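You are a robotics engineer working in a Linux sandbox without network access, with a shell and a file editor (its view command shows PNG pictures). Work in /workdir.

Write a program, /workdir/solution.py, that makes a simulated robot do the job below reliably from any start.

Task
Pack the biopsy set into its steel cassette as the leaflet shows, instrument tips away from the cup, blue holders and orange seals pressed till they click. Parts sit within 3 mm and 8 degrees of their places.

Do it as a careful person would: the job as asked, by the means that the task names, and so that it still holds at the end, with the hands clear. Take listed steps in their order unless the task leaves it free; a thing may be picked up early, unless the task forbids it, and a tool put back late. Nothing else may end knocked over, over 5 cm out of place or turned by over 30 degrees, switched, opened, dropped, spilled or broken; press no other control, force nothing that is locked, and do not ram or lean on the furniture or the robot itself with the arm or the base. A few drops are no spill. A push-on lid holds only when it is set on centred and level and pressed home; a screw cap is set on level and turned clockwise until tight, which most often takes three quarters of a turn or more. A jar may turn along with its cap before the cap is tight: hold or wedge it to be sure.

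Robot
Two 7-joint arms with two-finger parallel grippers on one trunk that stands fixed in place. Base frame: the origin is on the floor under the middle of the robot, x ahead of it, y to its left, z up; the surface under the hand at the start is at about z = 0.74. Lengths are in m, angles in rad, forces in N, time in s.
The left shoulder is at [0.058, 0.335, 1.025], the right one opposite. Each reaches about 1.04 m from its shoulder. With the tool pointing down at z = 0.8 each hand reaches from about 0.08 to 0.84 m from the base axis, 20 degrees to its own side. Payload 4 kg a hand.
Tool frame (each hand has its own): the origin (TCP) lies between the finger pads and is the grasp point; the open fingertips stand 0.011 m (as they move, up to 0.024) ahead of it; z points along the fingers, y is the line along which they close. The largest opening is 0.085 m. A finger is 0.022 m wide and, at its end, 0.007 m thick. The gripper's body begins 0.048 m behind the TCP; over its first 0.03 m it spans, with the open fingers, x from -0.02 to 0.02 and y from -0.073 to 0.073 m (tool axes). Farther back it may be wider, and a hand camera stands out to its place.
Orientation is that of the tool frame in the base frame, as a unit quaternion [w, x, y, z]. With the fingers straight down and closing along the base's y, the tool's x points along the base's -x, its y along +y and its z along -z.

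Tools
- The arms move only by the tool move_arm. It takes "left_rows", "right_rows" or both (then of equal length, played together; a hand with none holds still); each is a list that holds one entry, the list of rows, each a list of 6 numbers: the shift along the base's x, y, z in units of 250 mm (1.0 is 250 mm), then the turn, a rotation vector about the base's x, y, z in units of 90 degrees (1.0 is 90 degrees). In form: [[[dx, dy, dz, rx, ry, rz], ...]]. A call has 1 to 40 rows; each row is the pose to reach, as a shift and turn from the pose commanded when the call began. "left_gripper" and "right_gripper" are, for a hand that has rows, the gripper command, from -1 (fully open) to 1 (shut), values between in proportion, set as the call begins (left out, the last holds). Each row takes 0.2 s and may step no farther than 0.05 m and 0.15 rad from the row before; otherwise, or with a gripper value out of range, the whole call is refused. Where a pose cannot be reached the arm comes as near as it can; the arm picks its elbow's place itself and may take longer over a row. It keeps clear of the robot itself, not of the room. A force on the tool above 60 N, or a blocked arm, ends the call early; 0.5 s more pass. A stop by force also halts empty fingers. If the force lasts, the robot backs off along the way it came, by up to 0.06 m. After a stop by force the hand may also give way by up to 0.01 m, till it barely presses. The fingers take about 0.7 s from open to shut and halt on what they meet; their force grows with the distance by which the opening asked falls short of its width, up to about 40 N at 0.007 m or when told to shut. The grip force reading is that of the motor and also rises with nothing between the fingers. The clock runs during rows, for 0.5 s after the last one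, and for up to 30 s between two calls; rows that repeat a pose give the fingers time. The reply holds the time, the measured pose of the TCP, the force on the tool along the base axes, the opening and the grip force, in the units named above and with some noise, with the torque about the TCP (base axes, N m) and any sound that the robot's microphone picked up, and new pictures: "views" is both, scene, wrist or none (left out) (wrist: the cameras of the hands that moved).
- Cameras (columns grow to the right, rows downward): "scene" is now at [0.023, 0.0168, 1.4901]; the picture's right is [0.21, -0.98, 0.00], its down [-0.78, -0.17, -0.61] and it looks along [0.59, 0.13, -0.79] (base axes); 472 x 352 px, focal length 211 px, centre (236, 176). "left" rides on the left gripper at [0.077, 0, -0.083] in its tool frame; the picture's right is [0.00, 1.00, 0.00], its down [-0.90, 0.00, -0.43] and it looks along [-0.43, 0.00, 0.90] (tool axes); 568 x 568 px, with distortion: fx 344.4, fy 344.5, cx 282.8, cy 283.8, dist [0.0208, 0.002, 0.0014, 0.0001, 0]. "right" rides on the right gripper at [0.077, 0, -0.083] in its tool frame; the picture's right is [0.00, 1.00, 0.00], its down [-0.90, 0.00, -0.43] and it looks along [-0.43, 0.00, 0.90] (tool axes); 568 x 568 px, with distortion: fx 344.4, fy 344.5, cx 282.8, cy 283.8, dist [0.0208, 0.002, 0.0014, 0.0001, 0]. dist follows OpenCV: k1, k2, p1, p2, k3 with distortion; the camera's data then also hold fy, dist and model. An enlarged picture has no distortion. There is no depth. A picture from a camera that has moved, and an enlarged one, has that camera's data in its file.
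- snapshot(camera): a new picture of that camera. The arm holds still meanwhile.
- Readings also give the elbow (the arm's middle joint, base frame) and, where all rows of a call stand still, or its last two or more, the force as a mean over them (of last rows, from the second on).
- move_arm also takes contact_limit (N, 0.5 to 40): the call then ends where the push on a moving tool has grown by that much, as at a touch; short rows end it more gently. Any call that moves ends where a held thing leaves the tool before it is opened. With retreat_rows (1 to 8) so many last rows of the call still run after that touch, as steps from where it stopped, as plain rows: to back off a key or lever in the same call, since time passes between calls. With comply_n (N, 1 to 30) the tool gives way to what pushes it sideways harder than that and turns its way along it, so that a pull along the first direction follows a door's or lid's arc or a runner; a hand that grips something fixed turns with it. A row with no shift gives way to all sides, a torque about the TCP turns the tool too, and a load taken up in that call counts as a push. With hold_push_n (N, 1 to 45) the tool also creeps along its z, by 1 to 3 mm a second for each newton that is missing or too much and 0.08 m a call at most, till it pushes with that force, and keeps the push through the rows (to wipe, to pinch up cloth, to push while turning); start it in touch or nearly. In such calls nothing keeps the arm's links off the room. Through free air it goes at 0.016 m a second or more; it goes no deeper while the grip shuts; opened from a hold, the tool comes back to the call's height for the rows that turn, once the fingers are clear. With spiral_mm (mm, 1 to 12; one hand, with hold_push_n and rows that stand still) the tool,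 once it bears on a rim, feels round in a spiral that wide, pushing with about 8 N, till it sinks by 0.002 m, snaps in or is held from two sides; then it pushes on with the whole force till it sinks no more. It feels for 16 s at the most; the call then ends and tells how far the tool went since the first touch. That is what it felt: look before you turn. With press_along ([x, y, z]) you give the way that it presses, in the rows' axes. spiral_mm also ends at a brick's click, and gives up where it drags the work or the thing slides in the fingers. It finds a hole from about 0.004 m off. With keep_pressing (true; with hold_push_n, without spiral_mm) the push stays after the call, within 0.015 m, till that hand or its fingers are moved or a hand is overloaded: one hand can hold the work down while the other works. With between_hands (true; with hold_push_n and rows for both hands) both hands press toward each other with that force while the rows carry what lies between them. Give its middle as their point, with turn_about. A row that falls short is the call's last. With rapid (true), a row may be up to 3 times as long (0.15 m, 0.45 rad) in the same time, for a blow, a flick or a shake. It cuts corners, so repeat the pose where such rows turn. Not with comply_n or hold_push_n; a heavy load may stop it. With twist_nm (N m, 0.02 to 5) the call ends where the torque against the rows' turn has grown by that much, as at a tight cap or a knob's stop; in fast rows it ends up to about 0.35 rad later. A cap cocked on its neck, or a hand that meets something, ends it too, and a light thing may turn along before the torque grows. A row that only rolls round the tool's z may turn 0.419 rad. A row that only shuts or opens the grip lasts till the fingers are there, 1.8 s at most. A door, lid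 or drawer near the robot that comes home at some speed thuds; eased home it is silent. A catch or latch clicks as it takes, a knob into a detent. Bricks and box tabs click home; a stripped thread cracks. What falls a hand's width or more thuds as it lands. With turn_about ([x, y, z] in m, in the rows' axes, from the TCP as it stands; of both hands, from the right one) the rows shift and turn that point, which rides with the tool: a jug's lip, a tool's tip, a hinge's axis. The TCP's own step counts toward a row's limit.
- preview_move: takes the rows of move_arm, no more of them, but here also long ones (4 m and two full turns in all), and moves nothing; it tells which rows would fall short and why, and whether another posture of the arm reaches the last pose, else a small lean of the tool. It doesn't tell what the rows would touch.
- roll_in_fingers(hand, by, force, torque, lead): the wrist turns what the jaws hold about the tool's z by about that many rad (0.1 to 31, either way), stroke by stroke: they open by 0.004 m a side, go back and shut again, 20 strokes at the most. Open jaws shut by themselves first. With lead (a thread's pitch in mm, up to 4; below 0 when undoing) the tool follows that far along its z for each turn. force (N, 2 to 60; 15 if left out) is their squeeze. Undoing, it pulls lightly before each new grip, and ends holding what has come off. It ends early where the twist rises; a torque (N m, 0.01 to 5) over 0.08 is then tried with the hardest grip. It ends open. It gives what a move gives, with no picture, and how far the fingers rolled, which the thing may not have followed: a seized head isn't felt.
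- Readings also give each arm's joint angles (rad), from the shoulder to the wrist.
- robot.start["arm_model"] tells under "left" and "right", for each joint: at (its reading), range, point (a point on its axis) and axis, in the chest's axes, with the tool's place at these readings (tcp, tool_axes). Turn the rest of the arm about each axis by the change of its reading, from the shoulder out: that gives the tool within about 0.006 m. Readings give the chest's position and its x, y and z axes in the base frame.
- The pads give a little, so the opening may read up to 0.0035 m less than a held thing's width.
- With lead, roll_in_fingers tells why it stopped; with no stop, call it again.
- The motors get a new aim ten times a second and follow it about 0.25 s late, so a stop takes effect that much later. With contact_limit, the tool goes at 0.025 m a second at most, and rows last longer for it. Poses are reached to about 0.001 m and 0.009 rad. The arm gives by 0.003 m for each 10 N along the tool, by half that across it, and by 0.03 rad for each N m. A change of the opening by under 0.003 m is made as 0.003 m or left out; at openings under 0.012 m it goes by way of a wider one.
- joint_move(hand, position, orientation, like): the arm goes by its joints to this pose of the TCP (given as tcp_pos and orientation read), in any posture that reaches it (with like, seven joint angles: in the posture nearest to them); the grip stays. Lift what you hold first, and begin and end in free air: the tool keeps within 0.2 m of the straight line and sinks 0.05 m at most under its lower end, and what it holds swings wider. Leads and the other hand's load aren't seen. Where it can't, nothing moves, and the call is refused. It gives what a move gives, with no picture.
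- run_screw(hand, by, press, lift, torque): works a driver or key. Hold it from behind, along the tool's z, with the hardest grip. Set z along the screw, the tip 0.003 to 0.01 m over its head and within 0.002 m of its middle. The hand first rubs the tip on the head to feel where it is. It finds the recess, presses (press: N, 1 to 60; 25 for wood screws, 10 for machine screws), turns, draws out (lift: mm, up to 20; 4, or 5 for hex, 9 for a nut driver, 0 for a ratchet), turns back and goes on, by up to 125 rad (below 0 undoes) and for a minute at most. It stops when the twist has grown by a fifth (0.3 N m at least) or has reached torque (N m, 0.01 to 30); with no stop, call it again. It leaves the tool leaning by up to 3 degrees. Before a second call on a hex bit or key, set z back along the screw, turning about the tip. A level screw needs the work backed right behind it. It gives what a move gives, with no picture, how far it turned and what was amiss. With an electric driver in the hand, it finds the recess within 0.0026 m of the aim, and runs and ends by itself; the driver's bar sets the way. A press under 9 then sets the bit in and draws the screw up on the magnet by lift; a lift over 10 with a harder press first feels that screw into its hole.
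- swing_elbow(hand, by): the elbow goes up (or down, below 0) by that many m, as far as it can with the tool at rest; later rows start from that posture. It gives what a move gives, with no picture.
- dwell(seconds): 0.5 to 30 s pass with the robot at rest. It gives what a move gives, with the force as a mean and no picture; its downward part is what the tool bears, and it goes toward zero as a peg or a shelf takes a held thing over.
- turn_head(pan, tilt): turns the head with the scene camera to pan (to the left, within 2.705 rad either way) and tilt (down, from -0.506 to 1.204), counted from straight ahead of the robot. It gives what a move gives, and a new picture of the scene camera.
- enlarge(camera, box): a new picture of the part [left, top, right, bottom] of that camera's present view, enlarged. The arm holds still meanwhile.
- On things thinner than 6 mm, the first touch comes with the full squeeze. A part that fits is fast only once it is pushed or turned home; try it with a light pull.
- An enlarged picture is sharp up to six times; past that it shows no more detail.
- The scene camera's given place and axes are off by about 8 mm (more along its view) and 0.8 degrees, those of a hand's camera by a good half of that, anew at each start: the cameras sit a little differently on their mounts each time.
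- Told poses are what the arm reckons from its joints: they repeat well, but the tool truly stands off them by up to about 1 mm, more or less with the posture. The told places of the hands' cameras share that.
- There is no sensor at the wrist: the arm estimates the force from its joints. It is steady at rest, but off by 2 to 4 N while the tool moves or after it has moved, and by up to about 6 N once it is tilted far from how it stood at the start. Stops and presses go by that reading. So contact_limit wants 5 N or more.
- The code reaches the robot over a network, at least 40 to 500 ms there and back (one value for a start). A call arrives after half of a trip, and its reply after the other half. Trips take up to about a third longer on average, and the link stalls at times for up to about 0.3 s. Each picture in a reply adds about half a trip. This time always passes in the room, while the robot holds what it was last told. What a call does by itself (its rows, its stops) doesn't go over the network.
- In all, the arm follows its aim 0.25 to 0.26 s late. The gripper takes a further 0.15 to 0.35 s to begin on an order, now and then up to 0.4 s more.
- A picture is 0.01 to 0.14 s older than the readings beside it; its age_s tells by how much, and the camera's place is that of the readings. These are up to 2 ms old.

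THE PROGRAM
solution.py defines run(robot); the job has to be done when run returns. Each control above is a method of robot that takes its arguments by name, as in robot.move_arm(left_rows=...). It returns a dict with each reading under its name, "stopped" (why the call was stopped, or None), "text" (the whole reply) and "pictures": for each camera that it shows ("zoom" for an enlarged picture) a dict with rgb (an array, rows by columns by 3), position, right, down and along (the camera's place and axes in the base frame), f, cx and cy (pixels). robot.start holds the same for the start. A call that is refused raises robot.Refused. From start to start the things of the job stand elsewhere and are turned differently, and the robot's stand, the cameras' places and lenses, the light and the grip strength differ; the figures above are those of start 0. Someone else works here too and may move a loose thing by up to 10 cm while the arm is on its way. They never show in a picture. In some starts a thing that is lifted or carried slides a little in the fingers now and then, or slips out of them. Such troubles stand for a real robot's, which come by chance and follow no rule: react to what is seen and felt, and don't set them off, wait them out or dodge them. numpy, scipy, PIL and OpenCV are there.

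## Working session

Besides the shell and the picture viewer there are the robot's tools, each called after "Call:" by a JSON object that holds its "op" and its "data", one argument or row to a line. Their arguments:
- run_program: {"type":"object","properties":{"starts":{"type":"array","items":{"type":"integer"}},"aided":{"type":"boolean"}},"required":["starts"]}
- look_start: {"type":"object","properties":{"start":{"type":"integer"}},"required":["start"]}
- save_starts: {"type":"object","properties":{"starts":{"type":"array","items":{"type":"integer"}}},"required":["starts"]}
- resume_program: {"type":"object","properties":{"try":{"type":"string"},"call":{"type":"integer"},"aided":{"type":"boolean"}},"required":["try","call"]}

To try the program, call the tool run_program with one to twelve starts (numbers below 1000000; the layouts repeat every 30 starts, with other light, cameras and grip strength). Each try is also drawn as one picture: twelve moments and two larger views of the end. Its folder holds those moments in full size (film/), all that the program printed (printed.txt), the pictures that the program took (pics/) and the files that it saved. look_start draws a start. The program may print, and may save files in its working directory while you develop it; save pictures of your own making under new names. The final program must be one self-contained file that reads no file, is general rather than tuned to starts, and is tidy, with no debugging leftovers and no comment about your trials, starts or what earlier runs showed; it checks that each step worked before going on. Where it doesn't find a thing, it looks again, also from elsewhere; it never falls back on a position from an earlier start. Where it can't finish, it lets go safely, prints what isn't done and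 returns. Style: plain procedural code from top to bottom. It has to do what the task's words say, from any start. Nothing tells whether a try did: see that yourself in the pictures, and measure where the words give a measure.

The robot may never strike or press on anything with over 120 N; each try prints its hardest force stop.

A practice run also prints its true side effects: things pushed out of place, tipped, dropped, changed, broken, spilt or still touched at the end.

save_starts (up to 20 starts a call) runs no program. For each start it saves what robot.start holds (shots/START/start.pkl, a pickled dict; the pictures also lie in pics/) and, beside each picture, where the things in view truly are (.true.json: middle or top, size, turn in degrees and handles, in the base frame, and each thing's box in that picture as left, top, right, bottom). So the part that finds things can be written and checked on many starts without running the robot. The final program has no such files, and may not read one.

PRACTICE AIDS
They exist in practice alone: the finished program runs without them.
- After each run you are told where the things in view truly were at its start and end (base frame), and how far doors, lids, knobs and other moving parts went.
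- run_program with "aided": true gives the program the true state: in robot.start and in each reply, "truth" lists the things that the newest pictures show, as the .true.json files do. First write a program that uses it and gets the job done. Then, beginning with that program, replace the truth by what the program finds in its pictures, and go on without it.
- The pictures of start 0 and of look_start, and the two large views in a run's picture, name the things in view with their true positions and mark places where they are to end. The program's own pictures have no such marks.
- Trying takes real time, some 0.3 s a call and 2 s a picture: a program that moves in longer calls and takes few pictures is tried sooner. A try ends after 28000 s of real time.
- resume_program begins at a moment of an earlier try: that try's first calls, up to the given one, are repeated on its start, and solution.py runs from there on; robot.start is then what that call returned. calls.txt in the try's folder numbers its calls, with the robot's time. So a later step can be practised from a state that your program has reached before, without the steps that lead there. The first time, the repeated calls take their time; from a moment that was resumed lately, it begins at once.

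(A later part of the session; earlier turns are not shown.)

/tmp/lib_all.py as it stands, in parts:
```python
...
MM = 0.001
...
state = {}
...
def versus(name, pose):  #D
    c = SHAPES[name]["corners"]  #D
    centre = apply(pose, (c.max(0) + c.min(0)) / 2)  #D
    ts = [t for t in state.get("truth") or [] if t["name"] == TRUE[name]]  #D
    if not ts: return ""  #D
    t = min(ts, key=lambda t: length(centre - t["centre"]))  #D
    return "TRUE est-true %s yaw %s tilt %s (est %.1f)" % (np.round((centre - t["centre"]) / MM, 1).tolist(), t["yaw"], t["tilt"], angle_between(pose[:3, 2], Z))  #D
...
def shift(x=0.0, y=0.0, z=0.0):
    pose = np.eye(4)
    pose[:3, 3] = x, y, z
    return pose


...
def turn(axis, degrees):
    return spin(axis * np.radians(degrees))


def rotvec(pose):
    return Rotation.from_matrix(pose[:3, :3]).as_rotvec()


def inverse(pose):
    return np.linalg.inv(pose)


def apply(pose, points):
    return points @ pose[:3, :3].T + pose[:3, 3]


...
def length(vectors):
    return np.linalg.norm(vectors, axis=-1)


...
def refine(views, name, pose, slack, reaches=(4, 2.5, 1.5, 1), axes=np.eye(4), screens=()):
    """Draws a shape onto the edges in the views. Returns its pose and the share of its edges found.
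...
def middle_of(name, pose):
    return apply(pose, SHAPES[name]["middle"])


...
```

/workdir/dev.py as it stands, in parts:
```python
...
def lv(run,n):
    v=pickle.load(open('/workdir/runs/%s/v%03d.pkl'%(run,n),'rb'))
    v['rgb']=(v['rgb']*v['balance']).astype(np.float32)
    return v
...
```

```bash
cd /workdir && cat > ih1.py <<'E'
from dev import *
import re,dev,time
for d in sorted(glob.glob('runs/02[023]*')):
    R=d[5:]; L=open(d+'/log.txt').read().splitlines(); k=0
    for i,l in enumerate(L):
        m=re.search(r'in hand .*? (\d\.\d\d) (\[.*?\])',l)
        if m and (float(m.group(1))<0.55 or length(np.array(eval(m.group(2))))>2.5) and k<3:
            k+=1
            n=int(re.search(r'photo (\d+)',L[i-1]).group(1)); v=lv(R,n); state.update(v['state']); held=state['held'][v['hand']]; name=held['name']
            t0=time.time()
            def fit(slip): return refine([v], name, v["tool"] @ slip @ held["pose"], (1, 0.5, 2, 0.7, 3, 0.7), axes=v["tool"])
            p0,q0=fit(np.eye(4))
            p,q=max((fit(shift(x*MM,0,(z+18)*MM)@turn(Y,a)@shift(z=-18*MM)) for x in(-10,-5,0,5,10) for z in (-5,0,5,10,15,20) for a in (-24,-12,0,12,24)),key=lambda r:r[1])
            c=lambda p: apply(inverse(v['tool']),middle_of(name,p))/MM
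            print(R[1:3],R[-2:],n,name,'%.2f>%.2f'%(q0,q),(c(p)-c(v['tool']@held['pose'])).round(1),np.degrees(rotvec(inverse(v['tool'])@p@inverse(held['pose']))).round()[1],versus(name,p0)[14:].split('yaw')[0],versus(name,p)[14:].split('yaw')[0],'%.0fs'%(time.time()-t0))
E
python3 ih1.py | sed 's/  */ /g; s/, /,/g'
```

```text
20 32 109 lid 0.61>0.61 [0.3 0.5 0.6] -0.0 [-0.4,-0.9,-0.4] [-0.4,-0.9,-0.4] 2s
20 33 37 bar 0.48>0.74 [-5.2 0.5 7.1] 1.0 [-0.7,0.5,0.2] [-3.9,-4.9,-3.7] 2s
20 33 51 green tamper 0.73>0.73 [-0.3 0. 1.5] 0.0 [-0.2,-0.2,-0.3] [-0.2,-0.2,-0.3] 1s
20 33 123 lid 0.61>0.61 [ 0.2 -0. 0.1] -0.0 [0.1,-0.2,-0.7] [0.1,-0.2,-0.7] 2s
20 34 114 lid 0.64>0.64 [-0.3 -0.1 1.7] -0.0 [0.1,-0.3,-0.9] [0.1,-0.3,-0.9] 2s
20 35 65 red probe 0.64>0.64 [ 0.5 -0.3 12.8] 22.0 [-0.7,0.3,-0.4] [-0.8,1.3,-8.8] 1s
20 35 109 lid 0.59>0.59 [-0.5 -0.1 0.8] -0.0 [-0.5,-0.3,-0.2] [-0.5,-0.3,-0.2] 2s
20 36 30 bar 0.52>0.62 [-4.8 -0.4 4.8] -2.0 [0.8,0.1,-1.0] [-3.6,-3.3,-2.9] 2s
20 36 307 lid 0.64>0.64 [-0.1 -0. 0.2] 0.0 [0.9,1.1,-0.3] [0.9,1.1,-0.3] 2s
20 38 113 purple gauge 0.55>0.69 [-4.4 0.6 6.2] -2.0 [-1.8,-1.7,3.7] [-0.3,0.5,-1.6] 2s
20 38 120 lid 0.58>0.58 [-0.9 0.3 0.4] -0.0 [-0.4,-0.7,-0.3] [-0.4,-0.7,-0.3] 2s
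20 60 48 purple gauge 0.65>0.65 [-0.1 -0.2 1.5] 1.0 [0.2,-0.1,-0.2] [0.2,-0.1,-0.2] 1s
20 60 69 red probe 0.61>0.68 [-4.6 0.1 5.7] -0.0 [0.2,0.4,-0.4] [0.3,-4.0,-5.7] 2s
20 60 113 lid 0.60>0.60 [-0.8 -0.5 2.4] -0.0 [0.8,0.4,-1.7] [0.8,0.4,-1.7] 2s
20 61 113 lid 0.62>0.62 [-0.3 0.1 0.5] -0.0 [1.0,-0.3,-1.0] [1.0,-0.3,-1.0] 2s
20 62 109 lid 0.62>0.62 [0.4 0.3 0. ] -0.0 [-1.1,-0.5,1.0] [-1.1,-0.5,1.0] 2s
20 64 60 purple gauge 0.66>0.66 [-1.3 -0.1 0.2] 1.0 [-0.8,1.0,1.2] [-0.8,1.0,1.2] 2s
20 64 125 lid 0.62>0.62 [-0.1 -0.3 1.9] -0.0 [0.3,0.9,0.1] [0.3,0.9,0.1] 2s
22 10 140 lid 0.63>0.63 [ 0.3 -0.3 0.3] -0.0 [-0.2,-0.2,-0.5] [-0.2,-0.2,-0.5] 2s
22 12 113 lid 0.59>0.59 [-0.1 -0.3 1. ] -0.0 [-0.0,-0.2,-1.8] [-0.0,-0.2,-1.8] 2s
22 13 109 lid 0.61>0.61 [0.3 0. 0.6] -1.0 [0.9,-0.4,0.2] [0.9,-0.4,0.2] 2s
22 13 121 seal 0.43>0.88 [4.7 0.3 2.6] -11.0 [-2.7,-0.2,7.5] [2.5,0.6,5.1] 2s
22 13 123 seal 0.46>0.89 [1.3 1. 7. ] -25.0 [-1.9,-1.1,6.7] [-0.4,-0.9,0.4] 2s
22 14 57 green tamper 0.65>0.68 [ 0.6 -0.4 14.4] 12.0 [0.6,0.6,-0.2] [3.2,2.8,-10.7] 2s
22 14 64 yellow obturator 0.62>0.72 [-0. -0.2 3.8] -2.0 [0.8,-0.3,-1.0] [1.2,-0.3,-3.2] 1s
22 14 71 red probe 0.64>0.71 [ 0.7 -0.3 15. ] 23.0 [0.5,0.0,-0.5] [0.4,1.3,-9.9] 2s
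22 15 44 purple gauge 0.63>0.63 [-0.5 -0.3 0. ] -1.0 [0.0,1.0,-0.3] [0.0,1.0,-0.3] 2s
22 15 61 yellow obturator 0.57>0.67 [-0.4 -0.3 9.4] 0.0 [-0.6,0.5,1.2] [1.4,2.5,-6.4] 2s
22 15 89 pink bush 0.51>0.65 [-4.9 -0.3 5.8] -1.0 [-0.5,-0.4,-0.4] [-0.2,1.3,-6.7] 3s
22 16 109 lid 0.64>0.64 [ 0.1 -0.2 0.2] -0.0 [0.4,0.1,-0.2] [0.4,0.1,-0.2] 2s
22 17 30 bar 0.38>0.71 [-5. 1. 8.4] 2.0 [-0.0,0.9,2.8] [-3.1,-6.0,-3.0] 2s
22 17 71 red probe 0.60>0.68 [-5.2 0. 6.5] 0.0 [-0.1,0.4,0.2] [-0.1,-4.3,-6.2] 2s
22 17 99 vial 0.50>0.67 [ 5.5 0.7 -5.7] -14.0 [-0.5,-1.0,0.7] [0.1,-1.6,8.3] 2s
22 18 25 block 0.66>0.77 [-0.6 0.7 3.9] -1.0 [1.0,-1.1,0.5] [0.6,-1.2,-0.8] 2s
22 18 51 purple gauge 0.56>0.60 [-1.4 0.4 3.4] 0.0 [0.9,0.4,-0.6] [1.9,-0.5,-2.4] 1s
22 18 65 yellow obturator 0.42>0.70 [-0.5 0.7 4.9] -2.0 [1.0,-0.4,0.1] [2.4,-0.9,-4.2] 1s
22 19 46 purple gauge 0.50>0.59 [-5.3 0.1 5.1] -1.0 [0.3,-0.1,-0.3] [2.1,-3.7,-6.2] 2s
22 19 111 lid 0.58>0.58 [-0.3 0.4 0.4] -0.0 [-0.1,-0.3,-0.3] [-0.1,-0.3,-0.3] 2s
22 36 51 green tamper 0.69>0.69 [-0.3 0. 2.5] -2.0 [-0.1,0.5,-0.0] [0.3,0.4,-1.7] 2s
22 36 100 cup 0.85>0.85 [-0.4 0.1 0.8] -0.0 [0.5,-0.0,-0.3] [0.5,-0.0,-0.3] 3s
22 36 109 lid 0.65>0.65 [-0.1 0.3 -1.1] 0.0 [0.7,-0.0,0.1] [0.7,-0.0,0.1] 2s
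23 11 34 bar 0.50>0.70 [-5.4 -0.4 6.2] -1.0 [1.4,0.7,-0.1] [-1.9,-3.7,-3.6] 2s
23 11 41 bar 0.33>0.48 [-5. -0.5 9.4] -2.0 [2.3,4.4,2.8] [-2.7,-3.0,-2.2] 2s
23 11 87 black bush 0.40>0.90 [ 0.7 -0.2 8.5] 9.0 [-3.8,0.8,2.3] [4.2,-1.5,-4.7] 2s
23 41 41 bar 0.37>0.50 [-4.7 -0.3 6.3] -1.0 [-0.2,2.3,1.6] [-4.7,-1.8,-1.3] 2s
23 42 62 yellow obturator 0.53>0.67 [-4.9 0.6 5.4] -1.0 [0.1,-1.5,-0.3] [1.6,-5.3,-5.2] 2s
23 45 128 lid 0.54>0.54 [ 0.4 0.2 -0.5] 0.0 [0.4,0.3,0.9] [0.4,0.3,0.9] 2s
23 48 57 purple gauge 0.51>0.56 [-5.1 -0.4 5.6] -1.0 [-1.4,0.4,0.2] [1.3,-4.0,-4.9] 2s
23 48 78 red probe 0.49>0.64 [-4.5 0.2 10.4] 12.0 [-1.0,-1.2,1.9] [-1.4,1.3,-11.4] 2s
23 63 36 bar 0.18>0.75 [-2.2 0.1 20.4] 14.0 [-4.9,6.2,13.1] [-4.0,-5.0,-4.4] 2s
23 63 38 bar 0.18>0.75 [-2.1 -0. 20.8] 14.0 [-4.6,6.0,13.0] [-3.9,-5.2,-4.6] 2s
23 63 40 bar 0.17>0.76 [-2.2 -0.2 20.6] 14.0 [-4.6,5.8,12.6] [-4.0,-5.2,-4.9] 2s
```

```bash
cd /workdir && ls && wc -l src/*.py && cat build.sh ed.py && cat src/a_base.py src/b_shapes.py
```

```text
__pycache__
ask1.py
ast1.py
bu1.py
build.sh
cal1.py
cal2.py
cal3.py
cal4.py
cal5.py
cam1.py
cam2.py
cas6.pkl
cb1.py
cb2.py
chk1.py
cup1.py
cup2.py
cup3.py
d1.py
det1.py
dev.py
e.py
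ed.py
emp.py
er1.py
ev.sh
ex1.py
ex2.py
fit1.py
fix10.py
ih.py
ih1.py
inj.py
leaf1.py
leaf2.py
leaf3.py
lf1.py
lf2.py
lf3.py
lf4.py
lg.sh
lib0.py
lk1.py
m.png
m1.png
m2.png
mc.py
meas1.py
meas2.py
meas3.py
meas4.py
meas5.py
mont.py
mv.py
off.py
ov.py
ph1.py
pics
plan1.py
plan2.py
plan3.py
qd.py
rank.py
runs
rv.py
sc1.py
set1.py
shots
slide1.py
sm.py
solution.py
src
src_022
src_023
st1.py
st2.py
start0
tab.py
tab2.py
tr.py
tune.py
tune2.py
us1.py
vm.py
vv.py
wb.py
wr.py
   95 src/a_base.py
  137 src/b_shapes.py
  254 src/c_arm.py
  210 src/d_cam.py
  264 src/e_see.py
  143 src/f_find.py
  185 src/g_plan.py
  122 src/h_hand.py
  165 src/i_pack.py
   36 src/t_capture.py
   85 src/t_drop.py
   61 src/z_run.py
 1757 total
#!/bin/bash
cd /workdir
if [ "$1" = "-f" ]; then cat src/[a-s]_*.py src/z_run.py | grep -v '#D$' > solution.py
else cat src/[a-s]_*.py src/${1:-z_run.py} > solution.py; fi
python3 -m py_compile solution.py && wc -l solution.py
def sub(f,a,b,n=1):
    f='/workdir/src/'+f; s=open(f).read(); assert s.count(a)==n,(f,a,s.count(a)); open(f,'w').write(s.replace(a,b))
"""Packs the biopsy set into its cassette in the order of the leaflet.

Poses are 4 x 4 matrices in the base frame and lengths are in m; shapes are written in mm.
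"""
import itertools
import pickle, time  #D

import cv2
import numpy as np
from scipy.optimize import least_squares
from scipy.spatial import ConvexHull, cKDTree
from scipy.spatial.transform import Rotation

MM = 0.001
X, Y, Z = np.eye(3)
HANDS = ("left", "right")
SIDE = {"left": 1, "right": -1}

state = {}


class Trouble(Exception):
    """A step did not work out and has to be tried afresh."""


def note(*words):  #D
    with open("log.txt", "a") as f:  #D
        print("%6.1f" % state.get("reply", {}).get("time", 0), "%5.0f" % time.process_time(), *words, file=f)  #D
def brief(pose):  #D
    return "%s %s" % (np.round(pose[:3, 3] / MM, 1).tolist(), np.round(np.degrees(rotvec(pose)), 1).tolist())  #D
TRUE = {"white bush": "white guide bush", "black bush": "black guide bush", "pink bush": "pink guide bush", "cup": "small steel cup", "vial": "steam indicator vial", "seal": "tamper seal", "block": "silicone guide block", "bar": "notched silicone bar", "lid": "cassette lid", "purple gauge": "depth gauge", "red probe": "ball probe", "green tamper": "tissue tamper", "yellow obturator": "blunt obturator"}  #D
def versus(name, pose):  #D
    c = SHAPES[name]["corners"]  #D
    centre = apply(pose, (c.max(0) + c.min(0)) / 2)  #D
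    ts = [t for t in state.get("truth") or [] if t["name"] == TRUE[name]]  #D
    if not ts: return ""  #D
    t = min(ts, key=lambda t: length(centre - t["centre"]))  #D
    return "TRUE est-true %s yaw %s tilt %s (est %.1f)" % (np.round((centre - t["centre"]) / MM, 1).tolist(), t["yaw"], t["tilt"], angle_between(pose[:3, 2], Z))  #D
# ---------------------------------------------------------------- geometry

def shift(x=0.0, y=0.0, z=0.0):
    pose = np.eye(4)
    pose[:3, 3] = x, y, z
    return pose


def spin(vector):
    pose = np.eye(4)
    pose[:3, :3] = cv2.Rodrigues(np.asarray(vector, float))[0]
    return pose


def turn(axis, degrees):
    return spin(axis * np.radians(degrees))


def rotvec(pose):
    return Rotation.from_matrix(pose[:3, :3]).as_rotvec()


def inverse(pose):
    return np.linalg.inv(pose)


def apply(pose, points):
    return points @ pose[:3, :3].T + pose[:3, 3]


def placed_at(pose, point):
    pose = pose.copy()
    pose[:3, 3] = point
    return pose


def length(vectors):
    return np.linalg.norm(vectors, axis=-1)


def unit(vectors):
    return vectors / np.maximum(length(vectors), 1e-12)[..., None]


def heading(vector):
    return np.degrees(np.arctan2(vector[1], vector[0]))


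def angle_between(a, b):
    return np.degrees(np.arccos(np.clip(unit(a) @ unit(b), -1, 1)))


def nudge(step):
    """The small motion made of three shifts and a rotation vector."""
    return shift(*step[:3]) @ spin(step[3:6])


# ---------------------------------------------------------------- shapes: unions of convex solids

def solid(corners):
    """A convex solid: corners, face planes and points along the edges (place, direction, two normals)."""
    corners = np.array(corners, float) * MM
    hull = ConvexHull(corners)
    spacing = np.clip(np.ptp(corners, axis=0).max() / 45, 1.2 * MM, 6 * MM)
    edges = []
    for facet, neighbours in enumerate(hull.neighbors):
        for k, neighbour in enumerate(neighbours):
            n1, n2 = hull.equations[[facet, neighbour], :3]
            if neighbour > facet and n1 @ n2 < 0.9999:
                a, b = corners[np.delete(hull.simplices[facet], k)]
                count = round(length(b - a) / spacing)
                edges += [(a + (b - a) * (i + 0.5) / count, unit(b - a), n1, n2) for i in range(count)]
    return {"corners": corners, "planes": np.unique(hull.equations.round(6), axis=0), "edges": np.array(edges)}


def box(x, y, z):
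    return solid(list(itertools.product(x, y, z)))


def slab(x, y, half_x, half_y, z):
    return box((x - half_x, x + half_x), (y - half_y, y + half_y), z)


def drum(*rings, x=0, y=0):
    """A solid of revolution through rings of (radius, height)."""
    sides = 16 if rings[0][0] < 6 else 32
    angles = np.arange(sides) * 2 * np.pi / sides
    return solid([(x + r * np.cos(a), y + r * np.sin(a), z) for r, z in rings for a in angles])


def disc(radius, z, x=0, y=0):
    """The rim of a hole in a face."""
    return drum((radius, z - 0.04), (radius, z + 0.04), x=x, y=y)


def shape(*solids, colour=None):
    """Joins solids, the first of which bears the colour, and drops the edges along their joints."""
    kept = []
    for piece in solids:
        edges = piece["edges"]
        for neighbour in solids:
            for normal in (2, 3):
                probe = np.c_[edges[:, 0] + 0.2 * MM * edges[:, normal], np.ones(len(edges))]
                buried = (probe @ neighbour["planes"].T).max(axis=1) < 0.01 * MM
                edges = edges[~buried | (np.ptp(piece["corners"][:, 2]) < 0.1 * MM)]
        kept.append(edges)
    corners = np.vstack([piece["corners"] for piece in solids])
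    return {"solids": solids, "edges": np.vstack(kept), "corners": corners, "colour": colour,
            "middle": solids[0]["corners"].mean(axis=0), "size": np.ptp(corners, axis=0).max()}


def tooth(left, right):
    profile = (left, 14), (right, 14), (right, 20), (right - 3, 23), (left + 3, 23), (left, 20)
    return solid([(x, y, z) for x, z in profile for y in (-6, 6)])


def bush(colour):
    return shape(drum((6.5, 16), (6.5, 29)), drum((5, 0), (5, 16)), disc(1.6, 29), colour=colour)


def instrument(colour, *tip):
    return shape(drum((5, -32.3), (7.05, -30.2), (7.05, 30.2), (5, 32.3)), drum((3, -54), (3, 54)), *tip, colour=colour)


BLUE = (50, 100, 148)
SHAPES = {
    "block": shape(slab(0, 0, 36, 12, (0, 15)), *[disc(5.4, 15, x) for x in (-25, 0, 25)], colour=BLUE),
    "bar": shape(slab(0, 0, 62, 6, (0, 14)),
                 *[tooth(max(x - 11.3, -62), min(x + 11.3, 62)) for x in range(-60, 61, 30)], colour=BLUE),
    "red probe": instrument((150, 35, 35), drum((1.2, 54), (1.2, 64.5)), drum((2.4, 64.5), (2.4, 69))),
    "yellow obturator": instrument((190, 150, 30), drum((3, 54), (3, 61), (1.2, 69))),
    "green tamper": instrument((35, 115, 55), drum((2, 54), (2, 65)), drum((4.9, 65), (4.9, 69))),
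    "purple gauge": instrument((105, 70, 140), drum((4.5, 55), (4.5, 59.2)), drum((1, 59.2), (1, 69))),
    "white bush": bush((210, 206, 200)),
    "black bush": bush((36, 36, 36)),
    "pink bush": bush((158, 104, 120)),
    "vial": shape(drum((7.7, 21.5), (7.7, 32)), drum((7, 0), (6.7, 21.5)), colour=(95, 67, 48)),
    "cup": shape(drum((17.8, 0), (17.4, 28)), disc(15.15, 28), colour=(130, 130, 130)),
    "seal": shape(drum((9, 0), (9, 15.5), (7.5, 17)), disc(3.7, 0), colour=(160, 85, 36)),
    "lid": shape(slab(0, 0, 29.4, 6.2, (3, 21)), slab(0, 0, 118.3, 73, (0, 3)), slab(0, 0, 114, 69, (2.96, 3.04)),
                 *[disc(r, 3, x) for r in (4.2, 8.65) for x in (-130, 130)], colour=(50, 103, 105)),
    "floor": shape(slab(0, 0, 73, 118, (-4, 0)), slab(0, 78, 65.5, 9.2, (0, 4)), slab(0, -6, 65.5, 9.2, (0, 4)),
                   slab(-24, -86, 39.5, 15.4, (0, 4)), drum((21.3, 0), (21.3, 5.3), x=42, y=-74),
                   drum((10, 0), (10, 9.3), x=-20, y=-50)),
    "walls": shape(*[piece for s in (-1, 1) for piece in (
        slab(71.5 * s, 0, 1.5, 118, (0, 35.5)), slab(0, 116.5 * s, 70, 1.5, (0, 35.5)),
        slab(0, 130 * s, 14, 12, (27, 33)), drum((3.3, 33), (3.3, 46), (2.1, 49.3), y=130 * s))]),
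    "board": shape(slab(0, 0, 170, 290, (0, 8)), slab(25, -225, 11, 51, (8, 18)), slab(-47, -226, 13, 13, (8, 18)),
                   slab(-116.5, 221, 6, 65, (8, 31)), slab(-32, 221, 6, 65, (8, 31)),
                   *[piece for s in (-1, 1) for piece in (
                       slab(-83, 68 * s, 48, 4, (8, 16)), slab(80, 122 * s, 25, 3, (8, 16)),
                       slab(3, 88 * s, 3, 14, (8, 16)), slab(157, 88 * s, 3, 14, (8, 16)))]),
    "leaflet": shape(box((0, 297), (-210, 210), (-1, 0)), box((13, 83), (-155.5, -45.5), (-0.04, 0.04)),
                     *[slab(54, 101 * s, 46, 100, (-0.04, 0.04)) for s in (-1, 1)]),
    "table": shape(slab(0, 0, 900, 1200, (-50, 0)), slab(680, 0, 300, 1200, (0, 150))),
    "finger": shape(box((-11, 11), (0, 7.5), (-38, 0)),
                    solid([(x, y, z) for x in (-11, 11) for y, z in ((7, -2), (13.5, -7), (14.5, -40), (7, -40))]),
                    solid([(x * w, y, z) for x in (-1, 1) for w, y, z in (
                        (14, 7, -38), (14, 16, -38), (14, 33, -46), (20, 48, -100), (20, 7, -100))])),
    "palm": shape(slab(0, 0, 20, 42, (-92, -48)), drum((43, -380), (43, -92)), slab(-43, 0, 13, 22, (-125, -78)),
                  slab(81, 0, 19, 24, (-118, -79)), slab(60, 0, 22, 48, (-182, -120))),
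}
INSTRUMENTS = ("purple gauge", "green tamper", "yellow obturator", "red probe")
KIND = {"block": "block", "bar": "bar", **{name: "instrument" for name in INSTRUMENTS},
        "white bush": "bush", "black bush": "bush", "pink bush": "bush",
        "vial": "vial", "cup": "cup", "lid": "lid", "seal": "seal"}

# The ways a kind of part can rest, the right way up first, and the turn after which each looks the same.
UPRIGHT, LYING, ON_SIDE, INVERTED = np.eye(4), turn(Y, 90), turn(X, 90), turn(X, 180)
RESTS = {"block": [(UPRIGHT, 180), (ON_SIDE, 360), (INVERTED, 180)],
         "bar": [(UPRIGHT, 180), (ON_SIDE, 360)],
         "instrument": [(LYING, 360)],
         "bush": [(UPRIGHT, 1), (turn(Y, 86), 360), (INVERTED, 1)],
         "vial": [(UPRIGHT, 1), (turn(Y, 87), 360), (INVERTED, 1)],
         "cup": [(UPRIGHT, 1), (LYING, 360), (INVERTED, 1)],
         "seal": [(UPRIGHT, 1), (LYING, 360), (INVERTED, 1)],
         "lid": [(UPRIGHT, 180)]}


def seat(x, y, z, orientation=UPRIGHT):
    return shift(x * MM, y * MM, z * MM) @ orientation


# The leaflet's steps: the part, its place in the cassette and how deep it goes in (mm).
TIP_LEFT = turn(Z, 90) @ LYING
STEPS = [("block", seat(-24, -86, 0), 4), ("bar", seat(0, 78, 0), 4), ("bar", seat(0, -6, 0), 4),
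         *[(name, seat(x, 36, 17, TIP_LEFT), 9) for name, x in zip(INSTRUMENTS, (45, 15, -15, -45))],
         ("white bush", seat(-49, -86, 4), 11), ("black bush", seat(-24, -86, 4), 11), ("pink bush", seat(1, -86, 4), 11),
         ("vial", seat(-20, -50, 0), 9.3), ("cup", seat(42, -74, 0), 5.3), ("lid", seat(0, 0, 35.5, turn(Z, 90)), 14),
         ("seal", seat(0, 130, 38.5), 11), ("seal", seat(0, -130, 38.5), 11)]
CLICKING = ("block", "bar", "seal")
PUSH_FITS = (*CLICKING, "white bush", "black bush", "pink bush")
```

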